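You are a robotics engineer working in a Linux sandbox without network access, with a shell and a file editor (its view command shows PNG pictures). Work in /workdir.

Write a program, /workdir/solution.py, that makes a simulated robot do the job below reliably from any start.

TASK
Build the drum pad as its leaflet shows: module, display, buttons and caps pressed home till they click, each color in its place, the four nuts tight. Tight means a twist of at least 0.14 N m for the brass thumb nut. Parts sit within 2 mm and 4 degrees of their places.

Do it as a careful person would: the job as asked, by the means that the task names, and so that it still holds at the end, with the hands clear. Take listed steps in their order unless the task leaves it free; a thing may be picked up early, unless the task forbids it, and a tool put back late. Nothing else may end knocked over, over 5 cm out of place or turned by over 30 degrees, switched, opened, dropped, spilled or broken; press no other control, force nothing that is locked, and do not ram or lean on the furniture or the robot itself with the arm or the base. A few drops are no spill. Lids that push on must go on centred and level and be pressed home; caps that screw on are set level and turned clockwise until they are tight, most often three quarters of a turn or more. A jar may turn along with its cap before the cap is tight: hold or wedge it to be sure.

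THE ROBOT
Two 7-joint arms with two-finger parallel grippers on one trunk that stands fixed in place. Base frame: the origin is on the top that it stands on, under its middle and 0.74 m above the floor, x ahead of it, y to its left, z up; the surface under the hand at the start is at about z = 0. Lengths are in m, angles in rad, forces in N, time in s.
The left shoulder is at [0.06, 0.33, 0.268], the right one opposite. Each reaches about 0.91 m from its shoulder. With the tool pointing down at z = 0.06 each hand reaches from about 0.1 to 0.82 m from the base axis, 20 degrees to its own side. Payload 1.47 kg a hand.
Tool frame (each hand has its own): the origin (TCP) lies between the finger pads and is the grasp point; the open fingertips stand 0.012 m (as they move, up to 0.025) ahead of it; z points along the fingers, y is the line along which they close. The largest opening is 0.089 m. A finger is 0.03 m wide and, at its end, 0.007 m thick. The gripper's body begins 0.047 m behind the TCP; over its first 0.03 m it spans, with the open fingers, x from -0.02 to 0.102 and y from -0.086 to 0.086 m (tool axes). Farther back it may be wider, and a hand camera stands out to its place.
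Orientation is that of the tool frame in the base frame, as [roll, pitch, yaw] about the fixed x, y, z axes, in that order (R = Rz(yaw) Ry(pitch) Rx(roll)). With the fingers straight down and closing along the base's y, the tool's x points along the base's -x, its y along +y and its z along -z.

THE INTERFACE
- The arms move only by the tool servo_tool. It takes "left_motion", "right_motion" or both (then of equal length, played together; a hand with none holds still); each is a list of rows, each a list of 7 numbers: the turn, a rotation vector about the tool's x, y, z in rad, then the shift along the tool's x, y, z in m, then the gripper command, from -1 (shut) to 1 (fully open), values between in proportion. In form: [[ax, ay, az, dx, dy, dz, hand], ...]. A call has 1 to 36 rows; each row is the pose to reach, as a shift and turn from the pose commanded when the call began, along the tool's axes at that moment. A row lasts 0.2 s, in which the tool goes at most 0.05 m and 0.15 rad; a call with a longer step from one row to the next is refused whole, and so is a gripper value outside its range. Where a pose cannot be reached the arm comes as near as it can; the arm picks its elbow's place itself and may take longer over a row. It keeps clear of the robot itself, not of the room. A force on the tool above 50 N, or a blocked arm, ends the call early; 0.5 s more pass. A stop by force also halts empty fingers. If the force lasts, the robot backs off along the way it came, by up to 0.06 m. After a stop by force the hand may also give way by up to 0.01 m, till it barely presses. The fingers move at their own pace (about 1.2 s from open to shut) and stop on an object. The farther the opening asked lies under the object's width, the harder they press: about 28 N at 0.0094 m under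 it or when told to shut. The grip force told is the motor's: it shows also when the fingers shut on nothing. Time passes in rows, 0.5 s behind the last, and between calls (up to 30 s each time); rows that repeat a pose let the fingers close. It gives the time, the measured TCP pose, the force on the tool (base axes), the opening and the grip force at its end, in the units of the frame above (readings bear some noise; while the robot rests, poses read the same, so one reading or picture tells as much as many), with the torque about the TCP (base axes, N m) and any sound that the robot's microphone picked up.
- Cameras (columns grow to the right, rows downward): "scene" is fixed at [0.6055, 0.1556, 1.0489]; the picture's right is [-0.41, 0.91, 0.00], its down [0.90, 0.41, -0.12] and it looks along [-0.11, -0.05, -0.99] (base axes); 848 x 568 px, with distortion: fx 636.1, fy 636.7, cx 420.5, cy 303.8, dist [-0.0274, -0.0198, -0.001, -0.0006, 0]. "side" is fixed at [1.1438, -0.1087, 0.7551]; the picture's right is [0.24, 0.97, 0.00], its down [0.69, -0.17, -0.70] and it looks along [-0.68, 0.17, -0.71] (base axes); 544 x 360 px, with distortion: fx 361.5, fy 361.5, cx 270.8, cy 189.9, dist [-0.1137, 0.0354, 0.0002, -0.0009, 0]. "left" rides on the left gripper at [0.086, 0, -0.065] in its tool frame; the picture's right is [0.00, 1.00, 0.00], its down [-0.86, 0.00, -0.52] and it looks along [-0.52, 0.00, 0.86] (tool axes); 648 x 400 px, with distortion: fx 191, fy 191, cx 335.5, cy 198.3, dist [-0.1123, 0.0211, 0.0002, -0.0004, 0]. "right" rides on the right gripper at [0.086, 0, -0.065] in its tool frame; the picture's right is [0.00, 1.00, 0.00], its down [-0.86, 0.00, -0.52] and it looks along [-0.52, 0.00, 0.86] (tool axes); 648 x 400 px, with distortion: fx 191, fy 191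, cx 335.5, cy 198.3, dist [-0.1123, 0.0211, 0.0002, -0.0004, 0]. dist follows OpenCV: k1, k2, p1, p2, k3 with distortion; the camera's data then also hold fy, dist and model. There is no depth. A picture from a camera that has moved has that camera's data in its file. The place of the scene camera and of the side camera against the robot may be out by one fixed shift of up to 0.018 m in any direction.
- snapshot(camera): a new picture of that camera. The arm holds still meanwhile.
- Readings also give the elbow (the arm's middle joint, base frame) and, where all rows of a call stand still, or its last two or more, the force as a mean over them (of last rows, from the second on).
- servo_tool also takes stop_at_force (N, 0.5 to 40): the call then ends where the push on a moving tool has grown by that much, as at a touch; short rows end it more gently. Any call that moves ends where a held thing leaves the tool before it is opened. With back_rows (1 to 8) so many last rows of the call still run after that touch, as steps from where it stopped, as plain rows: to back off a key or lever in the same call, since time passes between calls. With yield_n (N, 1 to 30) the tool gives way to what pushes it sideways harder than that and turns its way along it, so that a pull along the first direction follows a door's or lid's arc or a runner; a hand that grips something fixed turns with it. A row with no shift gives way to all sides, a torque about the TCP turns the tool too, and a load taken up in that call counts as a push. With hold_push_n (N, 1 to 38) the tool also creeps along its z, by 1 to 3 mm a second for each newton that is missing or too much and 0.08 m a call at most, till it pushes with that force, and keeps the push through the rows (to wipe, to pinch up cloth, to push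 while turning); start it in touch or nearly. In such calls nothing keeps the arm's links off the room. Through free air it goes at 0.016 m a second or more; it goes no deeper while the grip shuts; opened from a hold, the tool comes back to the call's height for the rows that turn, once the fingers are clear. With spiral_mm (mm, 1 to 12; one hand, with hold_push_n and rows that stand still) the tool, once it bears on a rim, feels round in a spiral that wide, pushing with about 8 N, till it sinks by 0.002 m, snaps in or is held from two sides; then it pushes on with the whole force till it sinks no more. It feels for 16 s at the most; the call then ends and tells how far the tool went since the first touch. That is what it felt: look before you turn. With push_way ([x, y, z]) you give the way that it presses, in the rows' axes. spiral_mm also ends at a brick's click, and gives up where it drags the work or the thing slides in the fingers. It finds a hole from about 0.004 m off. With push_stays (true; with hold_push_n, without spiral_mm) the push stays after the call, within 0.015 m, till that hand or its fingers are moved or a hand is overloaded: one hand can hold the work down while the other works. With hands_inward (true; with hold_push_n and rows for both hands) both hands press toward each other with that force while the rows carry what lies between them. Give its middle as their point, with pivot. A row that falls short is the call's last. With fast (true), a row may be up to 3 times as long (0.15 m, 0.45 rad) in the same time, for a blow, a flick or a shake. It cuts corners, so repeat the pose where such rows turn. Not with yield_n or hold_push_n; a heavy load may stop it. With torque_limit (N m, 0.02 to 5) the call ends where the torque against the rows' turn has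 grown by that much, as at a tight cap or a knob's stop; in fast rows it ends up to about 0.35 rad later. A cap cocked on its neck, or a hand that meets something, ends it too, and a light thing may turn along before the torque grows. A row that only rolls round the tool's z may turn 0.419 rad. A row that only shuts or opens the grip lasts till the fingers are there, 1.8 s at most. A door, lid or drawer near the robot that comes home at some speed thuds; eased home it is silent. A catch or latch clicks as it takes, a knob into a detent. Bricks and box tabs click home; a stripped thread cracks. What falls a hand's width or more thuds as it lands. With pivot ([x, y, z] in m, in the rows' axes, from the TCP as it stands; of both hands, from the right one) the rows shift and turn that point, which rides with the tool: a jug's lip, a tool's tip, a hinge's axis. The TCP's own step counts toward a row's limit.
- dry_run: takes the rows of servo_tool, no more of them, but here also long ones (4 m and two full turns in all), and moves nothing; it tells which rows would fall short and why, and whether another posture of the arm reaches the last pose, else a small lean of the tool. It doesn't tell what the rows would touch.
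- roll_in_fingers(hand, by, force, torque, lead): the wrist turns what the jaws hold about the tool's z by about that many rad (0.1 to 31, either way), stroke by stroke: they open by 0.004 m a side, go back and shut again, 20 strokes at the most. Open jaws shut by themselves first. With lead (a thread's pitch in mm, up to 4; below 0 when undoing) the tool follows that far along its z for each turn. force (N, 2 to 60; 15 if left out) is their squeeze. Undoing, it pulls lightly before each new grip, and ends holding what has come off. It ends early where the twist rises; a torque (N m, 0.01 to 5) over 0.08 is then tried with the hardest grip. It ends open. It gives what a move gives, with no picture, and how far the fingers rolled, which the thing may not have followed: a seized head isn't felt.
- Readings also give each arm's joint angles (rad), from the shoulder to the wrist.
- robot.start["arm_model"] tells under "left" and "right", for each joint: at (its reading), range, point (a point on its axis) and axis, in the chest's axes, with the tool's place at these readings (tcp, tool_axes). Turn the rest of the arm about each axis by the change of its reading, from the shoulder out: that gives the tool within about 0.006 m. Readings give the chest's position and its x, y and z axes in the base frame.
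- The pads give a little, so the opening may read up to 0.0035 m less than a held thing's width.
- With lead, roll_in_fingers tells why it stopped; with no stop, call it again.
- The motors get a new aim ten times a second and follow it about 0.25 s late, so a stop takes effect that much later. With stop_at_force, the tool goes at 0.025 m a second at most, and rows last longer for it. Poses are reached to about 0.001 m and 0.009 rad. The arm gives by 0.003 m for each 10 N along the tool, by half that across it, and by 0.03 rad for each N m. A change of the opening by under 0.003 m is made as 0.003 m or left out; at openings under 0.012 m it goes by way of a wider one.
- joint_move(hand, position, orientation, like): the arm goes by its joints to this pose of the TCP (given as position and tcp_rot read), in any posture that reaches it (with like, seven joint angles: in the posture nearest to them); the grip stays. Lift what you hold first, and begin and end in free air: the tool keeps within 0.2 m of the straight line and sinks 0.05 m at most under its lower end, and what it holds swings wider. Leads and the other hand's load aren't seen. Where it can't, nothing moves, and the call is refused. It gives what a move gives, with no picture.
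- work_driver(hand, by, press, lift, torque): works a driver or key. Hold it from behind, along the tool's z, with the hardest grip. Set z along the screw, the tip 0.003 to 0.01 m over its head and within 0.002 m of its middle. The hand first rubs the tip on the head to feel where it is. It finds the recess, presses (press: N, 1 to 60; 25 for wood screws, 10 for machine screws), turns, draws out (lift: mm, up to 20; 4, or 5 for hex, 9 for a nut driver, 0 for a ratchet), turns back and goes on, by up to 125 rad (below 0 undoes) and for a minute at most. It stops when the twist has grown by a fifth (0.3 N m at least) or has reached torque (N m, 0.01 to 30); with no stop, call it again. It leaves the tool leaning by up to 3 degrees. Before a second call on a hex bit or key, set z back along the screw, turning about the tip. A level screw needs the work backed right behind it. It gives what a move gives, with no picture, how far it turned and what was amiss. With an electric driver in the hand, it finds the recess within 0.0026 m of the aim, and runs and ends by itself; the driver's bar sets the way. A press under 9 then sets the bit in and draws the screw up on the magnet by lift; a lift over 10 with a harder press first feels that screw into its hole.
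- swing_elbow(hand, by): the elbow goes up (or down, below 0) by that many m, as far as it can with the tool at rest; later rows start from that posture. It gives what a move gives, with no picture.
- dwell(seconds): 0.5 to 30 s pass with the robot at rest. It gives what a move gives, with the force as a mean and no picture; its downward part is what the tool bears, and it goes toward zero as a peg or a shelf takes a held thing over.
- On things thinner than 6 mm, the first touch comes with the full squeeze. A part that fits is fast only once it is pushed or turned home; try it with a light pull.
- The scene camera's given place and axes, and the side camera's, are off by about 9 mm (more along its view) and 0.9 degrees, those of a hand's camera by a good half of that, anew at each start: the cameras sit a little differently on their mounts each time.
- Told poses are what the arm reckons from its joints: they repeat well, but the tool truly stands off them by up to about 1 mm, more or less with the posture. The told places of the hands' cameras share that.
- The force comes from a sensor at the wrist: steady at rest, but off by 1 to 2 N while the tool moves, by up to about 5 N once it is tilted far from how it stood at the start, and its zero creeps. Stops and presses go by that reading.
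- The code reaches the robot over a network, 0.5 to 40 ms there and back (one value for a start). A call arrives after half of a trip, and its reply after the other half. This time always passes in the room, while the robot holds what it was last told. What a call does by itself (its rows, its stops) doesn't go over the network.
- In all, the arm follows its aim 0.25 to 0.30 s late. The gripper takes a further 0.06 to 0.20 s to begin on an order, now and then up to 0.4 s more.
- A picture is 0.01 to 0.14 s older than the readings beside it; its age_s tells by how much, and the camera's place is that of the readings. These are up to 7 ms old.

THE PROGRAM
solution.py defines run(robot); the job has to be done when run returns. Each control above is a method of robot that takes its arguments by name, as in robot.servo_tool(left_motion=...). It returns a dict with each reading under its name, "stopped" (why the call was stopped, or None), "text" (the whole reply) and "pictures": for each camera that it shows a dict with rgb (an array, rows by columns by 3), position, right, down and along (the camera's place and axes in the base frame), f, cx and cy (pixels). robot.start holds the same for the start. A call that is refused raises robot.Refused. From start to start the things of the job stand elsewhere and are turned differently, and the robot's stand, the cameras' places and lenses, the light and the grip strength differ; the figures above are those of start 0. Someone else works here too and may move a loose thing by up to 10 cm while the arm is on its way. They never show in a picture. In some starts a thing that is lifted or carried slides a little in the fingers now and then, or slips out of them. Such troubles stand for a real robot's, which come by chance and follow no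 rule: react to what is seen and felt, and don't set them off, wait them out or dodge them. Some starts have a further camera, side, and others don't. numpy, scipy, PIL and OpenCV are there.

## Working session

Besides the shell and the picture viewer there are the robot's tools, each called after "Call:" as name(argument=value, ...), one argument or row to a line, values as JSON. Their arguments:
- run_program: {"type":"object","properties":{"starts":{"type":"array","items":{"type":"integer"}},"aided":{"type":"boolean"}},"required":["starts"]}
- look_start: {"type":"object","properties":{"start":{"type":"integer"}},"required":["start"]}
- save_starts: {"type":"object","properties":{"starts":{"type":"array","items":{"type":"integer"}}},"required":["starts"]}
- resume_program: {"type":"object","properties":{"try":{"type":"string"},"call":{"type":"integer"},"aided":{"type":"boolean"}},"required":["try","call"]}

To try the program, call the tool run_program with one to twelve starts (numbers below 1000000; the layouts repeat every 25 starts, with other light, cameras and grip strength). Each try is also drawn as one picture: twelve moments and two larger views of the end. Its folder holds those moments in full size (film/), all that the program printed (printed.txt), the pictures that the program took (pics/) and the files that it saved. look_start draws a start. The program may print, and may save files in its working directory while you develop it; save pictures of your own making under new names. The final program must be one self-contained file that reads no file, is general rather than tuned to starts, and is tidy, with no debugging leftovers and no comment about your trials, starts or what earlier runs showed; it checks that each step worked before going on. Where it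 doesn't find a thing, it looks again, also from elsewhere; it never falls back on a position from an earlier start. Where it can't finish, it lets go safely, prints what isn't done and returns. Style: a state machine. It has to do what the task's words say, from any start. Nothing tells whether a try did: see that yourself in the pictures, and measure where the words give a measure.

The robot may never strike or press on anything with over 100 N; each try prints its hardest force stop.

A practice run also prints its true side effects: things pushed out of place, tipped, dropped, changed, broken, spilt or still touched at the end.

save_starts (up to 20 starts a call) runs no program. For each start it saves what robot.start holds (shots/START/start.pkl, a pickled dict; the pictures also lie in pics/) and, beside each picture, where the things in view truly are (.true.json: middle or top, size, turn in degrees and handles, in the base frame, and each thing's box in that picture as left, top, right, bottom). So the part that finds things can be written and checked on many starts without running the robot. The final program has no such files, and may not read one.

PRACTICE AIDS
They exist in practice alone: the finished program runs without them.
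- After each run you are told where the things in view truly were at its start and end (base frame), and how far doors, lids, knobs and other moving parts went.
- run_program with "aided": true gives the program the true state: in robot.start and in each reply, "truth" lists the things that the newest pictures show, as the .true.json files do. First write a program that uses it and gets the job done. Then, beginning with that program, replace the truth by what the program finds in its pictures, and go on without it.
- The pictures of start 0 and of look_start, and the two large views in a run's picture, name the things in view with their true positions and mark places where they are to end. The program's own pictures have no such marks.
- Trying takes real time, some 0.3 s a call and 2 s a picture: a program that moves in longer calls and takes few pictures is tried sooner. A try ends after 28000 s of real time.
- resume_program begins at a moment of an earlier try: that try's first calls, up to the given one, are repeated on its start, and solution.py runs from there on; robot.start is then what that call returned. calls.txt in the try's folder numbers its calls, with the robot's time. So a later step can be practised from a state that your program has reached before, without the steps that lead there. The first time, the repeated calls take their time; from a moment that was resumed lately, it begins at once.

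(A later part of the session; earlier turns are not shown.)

Call:
run_program(
  starts=[50,51,52,54,56,59,62,63,67,71],
  aided=true,
)

```text
start 50: the program ran to its end; ended at 371 s after 250 calls; force stops 0; side effects: none; picture: runs/029_start50/film.png
truly, at the start (base frame, m): encoder board middle [0.193, 0.158, 0.045], turned 135.0 degrees; face plate middle [0.619, -0.244, 0.025], turned 135.0 degrees; controller module middle [0.569, 0.014, 0.016], turned -129.0 degrees; round display middle [0.578, -0.081, 0.019], turned -94.0 degrees; brass thumb nut middle [0.575, 0.09, 0.016], turned 166.0 degrees; brass thumb nut middle [0.673, -0.135, 0.016], turned 174.0 degrees; brass thumb nut middle [0.722, -0.038, 0.009], turned 141.0 degrees; brass thumb nut middle [0.351, 0.115, 0.016], turned 29.0 degrees; arcade button middle [0.294, 0.271, 0.023], turned 53.0 degrees; arcade button middle [0.34, 0.346, 0.018], turned 27.0 degrees; arcade button middle [0.223, 0.315, 0.028], turned 135.0 degrees; arcade button middle [0.376, 0.277, 0.023], turned 177.0 degrees; arcade button middle [0.269, 0.361, 0.028], turned 135.0 degrees; arcade button middle [0.415, 0.186, 0.023], turned -24.0 degrees; arcade button middle [0.336, 0.17, 0.023], turned -62.0 degrees; arcade button middle [0.478, 0.154, 0.023], turned -94.0 degrees
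truly, at the end (base frame, m): encoder board middle [0.421, -0.017, 0.045], turned 135.0 degrees; face plate middle [0.421, -0.017, 0.051], turned 135.0 degrees; controller module middle [0.569, 0.014, 0.016], turned -129.0 degrees; round display middle [0.578, -0.081, 0.019], turned -94.0 degrees; brass thumb nut middle [0.575, 0.09, 0.016], turned 166.0 degrees; brass thumb nut middle [0.673, -0.135, 0.016], turned 174.0 degrees; brass thumb nut middle [0.722, -0.038, 0.009], turned 141.0 degrees; brass thumb nut middle [0.351, 0.115, 0.016], turned 29.0 degrees; arcade button middle [0.292, 0.273, 0.022], turned 113.0 degrees; arcade button middle [0.34, 0.345, 0.018], turned 17.0 degrees; arcade button middle [0.223, 0.315, 0.028], turned 135.0 degrees; arcade button middle [0.376, 0.274, 0.023], turned -118.0 degrees; arcade button middle [0.269, 0.361, 0.028], turned 135.0 degrees; arcade button middle [0.414, 0.183, 0.023], turned -89.0 degrees; arcade button middle [0.333, 0.169, 0.023], turned -127.0 degrees; arcade button middle [0.475, 0.154, 0.023], turned -159.0 degrees

start 51: the program ran to its end; ended at 364 s after 245 calls; force stops 0; side effects: none; picture: runs/029_start51/film.png
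truly, at the start (base frame, m): encoder board middle [0.448, 0.275, 0.045], turned 90.0 degrees; face plate middle [0.465, -0.31, 0.025], turned 90.0 degrees; controller module middle [0.592, -0.224, 0.016], turned 166.0 degrees; round display middle [0.653, 0.244, 0.019], turned 85.0 degrees; brass thumb nut middle [0.564, -0.149, 0.016], turned -66.0 degrees; brass thumb nut middle [0.597, -0.03, 0.016], turned -107.0 degrees; brass thumb nut middle [0.616, 0.046, 0.016], turned -165.0 degrees; brass thumb nut middle [0.607, -0.087, 0.016], turned -76.0 degrees; arcade button middle [0.685, 0.043, 0.018], turned 24.0 degrees; arcade button middle [0.645, 0.305, 0.028], turned 90.0 degrees; arcade button middle [0.58, 0.365, 0.028], turned 90.0 degrees; arcade button middle [0.573, 0.23, 0.022], turned -174.0 degrees; arcade button middle [0.635, 0.359, 0.023], turned 132.0 degrees; arcade button middle [0.58, 0.305, 0.028], turned 90.0 degrees; arcade button middle [0.69, -0.014, 0.017], turned 18.0 degrees; arcade button middle [0.502, 0.157, 0.023], turned 88.0 degrees
truly, at the end (base frame, m): encoder board middle [0.485, -0.01, 0.045], turned 90.0 degrees; face plate middle [0.485, -0.01, 0.051], turned 90.0 degrees; controller module middle [0.592, -0.224, 0.016], turned 166.0 degrees; round display middle [0.653, 0.244, 0.019], turned 85.0 degrees; brass thumb nut middle [0.564, -0.149, 0.016], turned -66.0 degrees; brass thumb nut middle [0.597, -0.03, 0.016], turned -107.0 degrees; brass thumb nut middle [0.616, 0.046, 0.016], turned -165.0 degrees; brass thumb nut middle [0.607, -0.087, 0.016], turned -76.0 degrees; arcade button middle [0.686, 0.042, 0.018], turned 18.0 degrees; arcade button middle [0.645, 0.305, 0.028], turned 90.0 degrees; arcade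 button middle [0.58, 0.365, 0.028], turned 90.0 degrees; arcade button middle [0.573, 0.23, 0.022], turned -174.0 degrees; arcade button middle [0.635, 0.359, 0.023], turned 132.0 degrees; arcade button middle [0.58, 0.305, 0.028], turned 90.0 degrees; arcade button middle [0.689, -0.015, 0.017], turned 8.0 degrees; arcade button middle [0.503, 0.154, 0.022], turned 75.0 degrees

start 52: the program ran to its end; ended at 362 s after 250 calls; force stops 0; side effects: none; picture: runs/029_start52/film.png
truly, at the start (base frame, m): encoder board middle [0.193, 0.087, 0.045], turned 135.0 degrees; face plate middle [0.619, -0.315, 0.025], turned 135.0 degrees; controller module middle [0.528, -0.209, 0.016], turned -133.0 degrees; round display middle [0.663, -0.045, 0.015], turned 73.0 degrees; brass thumb nut middle [0.65, -0.144, 0.016], turned 130.0 degrees; brass thumb nut middle [0.612, -0.103, 0.016], turned -19.0 degrees; brass thumb nut middle [0.454, 0.065, 0.016], turned -151.0 degrees; brass thumb nut middle [0.484, 0.167, 0.007], turned -117.0 degrees; arcade button middle [0.315, 0.107, 0.022], turned 84.0 degrees; arcade button middle [0.311, 0.247, 0.028], turned 135.0 degrees; arcade button middle [0.223, 0.244, 0.028], turned 135.0 degrees; arcade button middle [0.603, -0.013, 0.022], turned 70.0 degrees; arcade button middle [0.269, 0.29, 0.028], turned 135.0 degrees; arcade button middle [0.286, 0.201, 0.023], turned 24.0 degrees; arcade button middle [0.34, 0.046, 0.022], turned -78.0 degrees; arcade button middle [0.372, 0.183, 0.023], turned 179.0 degrees
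truly, at the end (base frame, m): encoder board middle [0.421, -0.089, 0.045], turned 135.0 degrees; face plate middle [0.421, -0.088, 0.051], turned 135.0 degrees; controller module middle [0.528, -0.209, 0.016], turned -133.0 degrees; round display middle [0.663, -0.045, 0.015], turned 73.0 degrees; brass thumb nut middle [0.65, -0.144, 0.016], turned 131.0 degrees; brass thumb nut middle [0.612, -0.103, 0.016], turned -19.0 degrees; brass thumb nut middle [0.454, 0.065, 0.016], turned -151.0 degrees; brass thumb nut middle [0.484, 0.167, 0.007], turned -117.0 degrees; arcade button middle [0.315, 0.107, 0.022], turned 84.0 degrees; arcade button middle [0.311, 0.247, 0.028], turned 135.0 degrees; arcade button middle [0.223, 0.244, 0.028], turned 135.0 degrees; arcade button middle [0.603, -0.013, 0.022], turned 70.0 degrees; arcade button middle [0.269, 0.29, 0.028], turned 135.0 degrees; arcade button middle [0.286, 0.201, 0.023], turned 24.0 degrees; arcade button middle [0.344, 0.047, 0.022], turned -75.0 degrees; arcade button middle [0.372, 0.183, 0.023], turned 179.0 degrees

start 54: the program ran to its end; ended at 316 s after 212 calls; force stops 0; side effects: none; picture: runs/029_start54/film.png
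truly, at the start (base frame, m): encoder board middle [0.448, 0.175, 0.045], turned 90.0 degrees; face plate middle [0.465, -0.41, 0.025], turned 90.0 degrees; controller module middle [0.63, -0.24, 0.016], turned 90.0 degrees; round display middle [0.608, -0.034, 0.019], turned -113.0 degrees; brass thumb nut middle [0.687, -0.311, 0.009], turned -86.0 degrees; brass thumb nut middle [0.574, -0.313, 0.016], turned -100.0 degrees; brass thumb nut middle [0.604, -0.141, 0.016], turned 74.0 degrees; brass thumb nut middle [0.588, -0.253, 0.016], turned -168.0 degrees; arcade button middle [0.553, 0.077, 0.023], turned 59.0 degrees; arcade button middle [0.667, 0.152, 0.022], turned 41.0 degrees; arcade button middle [0.555, 0.273, 0.023], turned 22.0 degrees; arcade button middle [0.634, 0.064, 0.023], turned -72.0 degrees; arcade button middle [0.645, 0.265, 0.028], turned 90.0 degrees; arcade button middle [0.547, 0.179, 0.023], turned 145.0 degrees; arcade button middle [0.67, -0.033, 0.022], turned 50.0 degrees; arcade button middle [0.611, 0.117, 0.023], turned -81.0 degrees
truly, at the end (base frame, m): encoder board middle [0.485, -0.11, 0.045], turned 90.0 degrees; face plate middle [0.486, -0.109, 0.051], turned 90.0 degrees; controller module middle [0.63, -0.24, 0.016], turned 90.0 degrees; round display middle [0.608, -0.034, 0.019], turned -113.0 degrees; brass thumb nut middle [0.687, -0.311, 0.009], turned -86.0 degrees; brass thumb nut middle [0.575, -0.313, 0.016], turned -99.0 degrees; brass thumb nut middle [0.604, -0.141, 0.016], turned 74.0 degrees; brass thumb nut middle [0.588, -0.253, 0.016], turned -168.0 degrees; arcade button middle [0.557, 0.105, 0.023], turned 79.0 degrees; arcade button middle [0.667, 0.152, 0.022], turned 41.0 degrees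; arcade button middle [0.555, 0.273, 0.023], turned 22.0 degrees; arcade button middle [0.634, 0.064, 0.023], turned -72.0 degrees; arcade button middle [0.645, 0.265, 0.028], turned 90.0 degrees; arcade button middle [0.616, 0.172, 0.023], turned -171.0 degrees; arcade button middle [0.67, -0.033, 0.022], turned 50.0 degrees; arcade button middle [0.611, 0.117, 0.023], turned -81.0 degrees

start 56: the program ran to its end; ended at 360 s after 244 calls; force stops 0; side effects: none; picture: runs/029_start56/film.png
truly, at the start (base frame, m): encoder board middle [0.448, 0.175, 0.045], turned 90.0 degrees; face plate middle [0.465, -0.41, 0.025], turned 90.0 degrees; controller module middle [0.633, 0.036, 0.016], turned -33.0 degrees; round display middle [0.548, -0.264, 0.019], turned -26.0 degrees; brass thumb nut middle [0.618, -0.25, 0.016], turned -4.0 degrees; brass thumb nut middle [0.626, -0.091, 0.016], turned -23.0 degrees; brass thumb nut middle [0.491, 0.035, 0.016], turned -94.0 degrees; brass thumb nut middle [0.591, -0.174, 0.016], turned 10.0 degrees; arcade button middle [0.542, 0.038, 0.023], turned -84.0 degrees; arcade button middle [0.63, 0.202, 0.023], turned -77.0 degrees; arcade button middle [0.58, 0.265, 0.028], turned 90.0 degrees; arcade button middle [0.652, 0.098, 0.023], turned -7.0 degrees; arcade button middle [0.645, 0.265, 0.028], turned 90.0 degrees; arcade button middle [0.606, -0.023, 0.023], turned 111.0 degrees; arcade button middle [0.567, 0.164, 0.023], turned 82.0 degrees; arcade button middle [0.645, 0.145, 0.028], turned 90.0 degrees
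truly, at the end (base frame, m): encoder board middle [0.484, -0.109, 0.045], turned 90.0 degrees; face plate middle [0.485, -0.109, 0.051], turned 90.0 degrees; controller module middle [0.633, 0.036, 0.016], turned -33.0 degrees; round display middle [0.548, -0.264, 0.019], turned -26.0 degrees; brass thumb nut middle [0.618, -0.25, 0.016], turned -4.0 degrees; brass thumb nut middle [0.626, -0.091, 0.016], turned -23.0 degrees; brass thumb nut middle [0.491, 0.035, 0.016], turned -94.0 degrees; brass thumb nut middle [0.591, -0.174, 0.016], turned 10.0 degrees; arcade button middle [0.54, 0.038, 0.022], turned -144.0 degrees; arcade button middle [0.659, 0.209, 0.023], turned 10.0 degrees; arcade button middle [0.58, 0.265, 0.028], turned 90.0 degrees; arcade button middle [0.652, 0.094, 0.023], turned -72.0 degrees; arcade button middle [0.645, 0.265, 0.028], turned 90.0 degrees; arcade button middle [0.603, -0.024, 0.023], turned 176.0 degrees; arcade button middle [0.636, 0.183, 0.022], turned -144.0 degrees; arcade button middle [0.645, 0.145, 0.028], turned 90.0 degrees

start 59: the program ran to its end; ended at 379 s after 254 calls; force stops 0; side effects: none; picture: runs/029_start59/film.png
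truly, at the start (base frame, m): encoder board middle [0.193, 0.158, 0.045], turned 135.0 degrees; face plate middle [0.619, -0.244, 0.025], turned 135.0 degrees; controller module middle [0.664, -0.019, 0.016], turned -138.0 degrees; round display middle [0.435, 0.196, 0.019], turned -59.0 degrees; brass thumb nut middle [0.657, -0.107, 0.016], turned 8.0 degrees; brass thumb nut middle [0.721, -0.073, 0.016], turned 46.0 degrees; brass thumb nut middle [0.517, 0.113, 0.016], turned 135.0 degrees; brass thumb nut middle [0.322, 0.089, 0.016], turned -149.0 degrees; arcade button middle [0.307, 0.23, 0.028], turned 135.0 degrees; arcade button middle [0.337, 0.371, 0.013], turned 60.0 degrees; arcade button middle [0.223, 0.315, 0.028], turned 135.0 degrees; arcade button middle [0.346, 0.12, 0.023], turned -76.0 degrees; arcade button middle [0.288, 0.366, 0.022], turned -23.0 degrees; arcade button middle [0.378, 0.253, 0.023], turned -18.0 degrees; arcade button middle [0.339, 0.183, 0.023], turned -41.0 degrees; arcade button middle [0.387, 0.157, 0.023], turned -10.0 degrees
truly, at the end (base frame, m): encoder board middle [0.42, -0.017, 0.045], turned 135.0 degrees; face plate middle [0.421, -0.017, 0.051], turned 135.0 degrees; controller module middle [0.664, -0.019, 0.016], turned -138.0 degrees; round display middle [0.435, 0.196, 0.019], turned -59.0 degrees; brass thumb nut middle [0.657, -0.107, 0.016], turned 8.0 degrees; brass thumb nut middle [0.721, -0.073, 0.016], turned 46.0 degrees; brass thumb nut middle [0.517, 0.113, 0.016], turned 135.0 degrees; brass thumb nut middle [0.322, 0.089, 0.016], turned -149.0 degrees; arcade button middle [0.308, 0.23, 0.028], turned 135.0 degrees; arcade button middle [0.337, 0.371, 0.013], turned 60.0 degrees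; arcade button middle [0.223, 0.315, 0.028], turned 135.0 degrees; arcade button middle [0.346, 0.12, 0.023], turned -76.0 degrees; arcade button middle [0.288, 0.366, 0.022], turned -23.0 degrees; arcade button middle [0.378, 0.253, 0.023], turned -18.0 degrees; arcade button middle [0.339, 0.183, 0.023], turned -41.0 degrees; arcade button middle [0.387, 0.157, 0.023], turned -10.0 degrees

start 62: the program ran to its end; ended at 407 s after 277 calls; force stops 0; side effects: none; picture: runs/029_start62/film.png
truly, at the start (base frame, m): encoder board middle [0.193, 0.087, 0.045], turned 135.0 degrees; face plate middle [0.619, -0.314, 0.025], turned 135.0 degrees; controller module middle [0.672, -0.052, 0.012], turned 146.0 degrees; round display middle [0.463, 0.108, 0.019], turned 95.0 degrees; brass thumb nut middle [0.646, -0.157, 0.016], turned 157.0 degrees; brass thumb nut middle [0.615, -0.115, 0.016], turned -134.0 degrees; brass thumb nut middle [0.543, 0.07, 0.01], turned -180.0 degrees; brass thumb nut middle [0.521, -0.034, 0.016], turned 96.0 degrees; arcade button middle [0.497, 0.002, 0.022], turned -16.0 degrees; arcade button middle [0.365, 0.227, 0.023], turned 52.0 degrees; arcade button middle [0.238, 0.288, 0.023], turned 136.0 degrees; arcade button middle [0.291, 0.135, 0.023], turned -56.0 degrees; arcade button middle [0.308, 0.314, 0.017], turned 42.0 degrees; arcade button middle [0.33, 0.052, 0.023], turned 180.0 degrees; arcade button middle [0.438, 0.175, 0.018], turned 60.0 degrees; arcade button middle [0.586, -0.026, 0.023], turned -107.0 degrees
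truly, at the end (base frame, m): encoder board middle [0.42, -0.088, 0.045], turned 135.0 degrees; face plate middle [0.421, -0.088, 0.051], turned 135.0 degrees; controller module middle [0.672, -0.052, 0.012], turned 146.0 degrees; round display middle [0.463, 0.108, 0.019], turned 95.0 degrees; brass thumb nut middle [0.646, -0.157, 0.016], turned 157.0 degrees; brass thumb nut middle [0.615, -0.115, 0.016], turned -134.0 degrees; brass thumb nut middle [0.543, 0.07, 0.01], turned -180.0 degrees; brass thumb nut middle [0.521, -0.034, 0.016], turned 96.0 degrees; arcade button middle [0.497, 0.002, 0.022], turned -16.0 degrees; arcade button middle [0.365, 0.227, 0.023], turned 52.0 degrees; arcade button middle [0.238, 0.288, 0.023], turned 136.0 degrees; arcade button middle [0.319, 0.155, 0.023], turned 6.0 degrees; arcade button middle [0.31, 0.312, 0.017], turned 11.0 degrees; arcade button middle [0.33, 0.052, 0.023], turned 180.0 degrees; arcade button middle [0.439, 0.175, 0.018], turned 52.0 degrees; arcade button middle [0.586, -0.026, 0.023], turned -107.0 degrees

start 63: the program ran to its end; ended at 368 s after 242 calls; force stops 0; side effects: none; picture: runs/029_start63/film.png
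truly, at the start (base frame, m): encoder board middle [0.448, 0.075, 0.045], turned 90.0 degrees; face plate middle [0.465, -0.51, 0.025], turned 90.0 degrees; controller module middle [0.597, -0.295, 0.016], turned 89.0 degrees; round display middle [0.601, -0.095, 0.019], turned -43.0 degrees; brass thumb nut middle [0.554, -0.361, 0.016], turned -81.0 degrees; brass thumb nut middle [0.496, -0.374, 0.016], turned 96.0 degrees; brass thumb nut middle [0.606, -0.233, 0.016], turned 14.0 degrees; brass thumb nut middle [0.659, -0.345, 0.016], turned -79.0 degrees; arcade button middle [0.462, -0.063, 0.022], turned -153.0 degrees; arcade button middle [0.662, -0.19, 0.022], turned 152.0 degrees; arcade button middle [0.58, 0.165, 0.028], turned 90.0 degrees; arcade button middle [0.645, -0.015, 0.028], turned 90.0 degrees; arcade button middle [0.627, 0.18, 0.023], turned 91.0 degrees; arcade button middle [0.58, 0.105, 0.028], turned 90.0 degrees; arcade button middle [0.563, 0.019, 0.023], turned -127.0 degrees; arcade button middle [0.651, -0.074, 0.023], turned -153.0 degrees
truly, at the end (base frame, m): encoder board middle [0.485, -0.21, 0.045], turned 90.0 degrees; face plate middle [0.485, -0.209, 0.051], turned 90.0 degrees; controller module middle [0.597, -0.295, 0.016], turned 89.0 degrees; round display middle [0.601, -0.095, 0.019], turned -43.0 degrees; brass thumb nut middle [0.554, -0.361, 0.016], turned -81.0 degrees; brass thumb nut middle [0.496, -0.374, 0.016], turned 96.0 degrees; brass thumb nut middle [0.606, -0.233, 0.016], turned 14.0 degrees; brass thumb nut middle [0.659, -0.345, 0.016], turned -79.0 degrees; arcade button middle [0.462, -0.063, 0.022], turned -153.0 degrees; arcade button middle [0.662, -0.19, 0.022], turned 152.0 degrees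; arcade button middle [0.58, 0.165, 0.028], turned 90.0 degrees; arcade button middle [0.645, -0.015, 0.028], turned 90.0 degrees; arcade button middle [0.627, 0.18, 0.023], turned 91.0 degrees; arcade button middle [0.58, 0.105, 0.028], turned 90.0 degrees; arcade button middle [0.563, 0.019, 0.023], turned -127.0 degrees; arcade button middle [0.651, -0.074, 0.023], turned -153.0 degrees

start 67: the program ran to its end; ended at 363 s after 240 calls; force stops 0; side effects: none; picture: runs/029_start67/film.png
truly, at the start (base frame, m): encoder board middle [0.448, 0.175, 0.045], turned 90.0 degrees; face plate middle [0.465, -0.41, 0.025], turned 90.0 degrees; controller module middle [0.658, -0.211, 0.016], turned 175.0 degrees; round display middle [0.584, 0.037, 0.019], turned -145.0 degrees; brass thumb nut middle [0.537, 0.038, 0.016], turned -26.0 degrees; brass thumb nut middle [0.705, -0.383, 0.007], turned 20.0 degrees; brass thumb nut middle [0.631, -0.301, 0.016], turned -39.0 degrees; brass thumb nut middle [0.567, 0.084, 0.016], turned 155.0 degrees; arcade button middle [0.557, 0.148, 0.023], turned -17.0 degrees; arcade button middle [0.643, 0.015, 0.022], turned 59.0 degrees; arcade button middle [0.565, 0.264, 0.023], turned -34.0 degrees; arcade button middle [0.698, -0.157, 0.013], turned -29.0 degrees; arcade button middle [0.651, 0.221, 0.023], turned -97.0 degrees; arcade button middle [0.626, -0.042, 0.023], turned 43.0 degrees; arcade button middle [0.469, 0.048, 0.023], turned -85.0 degrees; arcade button middle [0.669, 0.08, 0.021], turned -96.0 degrees
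truly, at the end (base frame, m): encoder board middle [0.485, -0.11, 0.045], turned 90.0 degrees; face plate middle [0.486, -0.11, 0.051], turned 90.0 degrees; controller module middle [0.658, -0.211, 0.016], turned 175.0 degrees; round display middle [0.584, 0.037, 0.019], turned -145.0 degrees; brass thumb nut middle [0.537, 0.038, 0.016], turned -26.0 degrees; brass thumb nut middle [0.705, -0.383, 0.007], turned 20.0 degrees; brass thumb nut middle [0.631, -0.301, 0.016], turned -39.0 degrees; brass thumb nut middle [0.567, 0.084, 0.016], turned 155.0 degrees; arcade button middle [0.557, 0.148, 0.023], turned -17.0 degrees; arcade button middle [0.643, 0.015, 0.022], turned 59.0 degrees; arcade button middle [0.565, 0.264, 0.023], turned -34.0 degrees; arcade button middle [0.698, -0.157, 0.013], turned -29.0 degrees; arcade button middle [0.651, 0.221, 0.023], turned -97.0 degrees; arcade button middle [0.626, -0.042, 0.023], turned 43.0 degrees; arcade button middle [0.453, 0.044, 0.023], turned -160.0 degrees; arcade button middle [0.669, 0.08, 0.021], turned -96.0 degrees

start 71: the program ran to its end; ended at 407 s after 260 calls; force stops 0; side effects: pad key7 on the floor; picture: runs/029_start71/film.png
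truly, at the start (base frame, m): encoder board middle [0.398, 0.225, 0.045], turned 90.0 degrees; face plate middle [0.415, -0.36, 0.025], turned 90.0 degrees; controller module middle [0.606, -0.077, 0.016], turned -180.0 degrees; round display middle [0.548, -0.06, 0.019], turned -169.0 degrees; brass thumb nut middle [0.61, -0.335, 0.016], turned -40.0 degrees; brass thumb nut middle [0.618, -0.037, 0.016], turned -178.0 degrees; brass thumb nut middle [0.638, -0.001, 0.009], turned 82.0 degrees; brass thumb nut middle [0.594, -0.188, 0.016], turned 80.0 degrees; arcade button middle [0.517, 0.162, 0.022], turned 157.0 degrees; arcade button middle [0.615, 0.214, 0.022], turned -40.0 degrees; arcade button middle [0.528, 0.325, 0.023], turned 53.0 degrees; arcade button middle [0.47, 0.103, 0.023], turned 177.0 degrees; arcade button middle [0.595, 0.315, 0.028], turned 90.0 degrees; arcade button middle [0.55, 0.26, 0.023], turned -81.0 degrees; arcade button middle [0.525, 0.078, 0.023], turned -76.0 degrees; arcade button middle [0.607, 0.153, 0.023], turned -120.0 degrees
truly, at the end (base frame, m): encoder board middle [0.435, -0.06, 0.045], turned 90.0 degrees; face plate middle [0.436, -0.059, 0.051], turned 90.0 degrees; controller module middle [0.606, -0.077, 0.016], turned -180.0 degrees; round display middle [0.548, -0.06, 0.019], turned -169.0 degrees; brass thumb nut middle [0.61, -0.335, 0.016], turned -40.0 degrees; brass thumb nut middle [0.618, -0.037, 0.016], turned -178.0 degrees; brass thumb nut middle [0.638, -0.001, 0.009], turned 82.0 degrees; brass thumb nut middle [0.594, -0.188, 0.016], turned 80.0 degrees; arcade button middle [0.593, 0.158, 0.023], turned 176.0 degrees; arcade button middle [0.615, 0.214, 0.022], turned -40.0 degrees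; arcade button middle [0.528, 0.325, 0.023], turned 53.0 degrees; arcade button middle [0.477, 0.105, 0.023], turned 57.0 degrees; arcade button middle [0.595, 0.315, 0.028], turned 90.0 degrees; arcade button middle [0.55, 0.26, 0.023], turned -81.0 degrees; arcade button middle [0.525, 0.078, 0.023], turned -76.0 degrees; arcade button middle [0.731, 0.48, -0.726], turned 12.0 degrees
```

```bash
cd /workdir && ls && cat build.sh && wc -l src/*.py && ls runs | tail -30 && ./sm 29 | cut -c1-220 | head -60
```

```text
base.py
build.sh
cal.py
dev.py
disp.pkl
ds.py
e1.py
e2.py
e3.py
ed.py
endsheet.py
final_v1.py
final_v2.py
fitdev.py
fits18.pkl
fits19.pkl
gaps.pkl
ih.py
inhand.pkl
insp.pkl
jb.py
leaf.pkl
lean.pkl
lean2.pkl
lg
lib.py
lib_before_wrap.py
mk33.py
mk77.py
nuts.pkl
o1.txt
o2.txt
o34.pkl
o36.pkl
out.txt
p1.py
panels.pkl
par1.pkl
pics
rec.py
runs
shots
show.sh
sm
solution.py
src
src_c10
src_c6
src_c8
src_c9
start0
t.py
t10.py
t11.py
t12.py
t13.py
t14.py
t15.py
t16.py
t2.py
t20.py
t21.py
t22.py
t23.py
t24.py
t25.py
t26.py
t27.py
t28.py
t29.py
t3.py
t30.py
t31.py
t32.py
t33.py
t34.py
t35.py
t36.py
t37.py
t38.py
t39.py
t4.py
t40.py
t41.py
t42.py
t43.py
t44.py
t45.py
t46.py
t47.py
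t48.py
t49.py
t5.py
t50.py
t51.py
t52.py
t53.py
t54.py
t55.py
t56.py
t57.py
t58.py
t59.py
t6.py
t60.py
t61.py
t62.py
t63.py
t64.py
t65.py
t66.py
t67.py
t68.py
t69.py
t7.py
t70.py
t71.py
t72.py
t73.py
t74.py
t75.py
t76.py
t77.py
t78.py
t79.py
t8.py
t80.py
t81.py
t9.py
truth.py
unused.py
v
vis.py
#!/bin/bash
# ./build.sh [extra.py ...] -> solution.py ; always also lib.py
cd /workdir; cat src/*.py > lib.py; cat lib.py "$@" > solution.py
   213 src/a_geometry.py
   244 src/b_kit.py
   256 src/c_view.py
   295 src/d_arm.py
   302 src/e_parts.py
   231 src/f_bench.py
   287 src/g_plan.py
   439 src/h_job.py
  2267 total
027_start110
027_start111
027_start112
027_start113
027_start114
027_start115
027_start116
027_start117
027_start118
027_start127
028_start102
028_start103
028_start106
028_start111
028_start112
028_start113
028_start114
028_start117
028_start118
028_start127
029_start50
029_start51
029_start52
029_start54
029_start56
029_start59
029_start62
029_start63
029_start67
029_start71
== runs/029_start50 All done. | END 371.1 real 870 rss 380 0
#49 search board
#78 search board
#131 search plate
#160 search plate
#167 search plate: it is nowhere to be seen
#170 search plate
#201 search plate
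#210 take_panel plate: the plate doesn't show where it was
#213 search plate
== runs/029_start51 All done. | END 364.1 real 881 rss 375 0
#51 search board
#82 search board
#139 search plate
#169 search plate
#198 search plate
== runs/029_start52 All done. | END 362.2 real 835 rss 378 0
#64 search board
#94 search board
#137 search plate
#175 search plate
#212 search plate
== runs/029_start54 All done. | END 315.5 real 760 rss 369 0
#48 search board
#80 search board
#127 search plate
#156 search plate
#185 search plate
== runs/029_start56 All done. | END 360.1 real 856 rss 363 0
#52 search board
#88 search board
#148 search plate
#177 search plate
#207 search plate
== runs/029_start59 All done. | END 378.6 real 848 rss 378 0
#53 search board
#85 search board
#147 search plate
#179 search plate
#213 search plate
== runs/029_start62 All done. | END 407.1 real 929 rss 379 0
#63 search board
#96 search board
#161 search plate
#197 search plate
#233 search plate
== runs/029_start63 All done. | END 367.6 real 868 rss 370 0
#52 search board
#82 search board
#137 search plate
#166 search plate
#197 search plate
== runs/029_start67 All done. | END 362.9 real 838 rss 368 0
#53 search board
#83 search board
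#143 search plate
#173 search plate
#203 search plate
== runs/029_start71 All done. | END 406.6 real 941 rss 367 0
#55 search board
```

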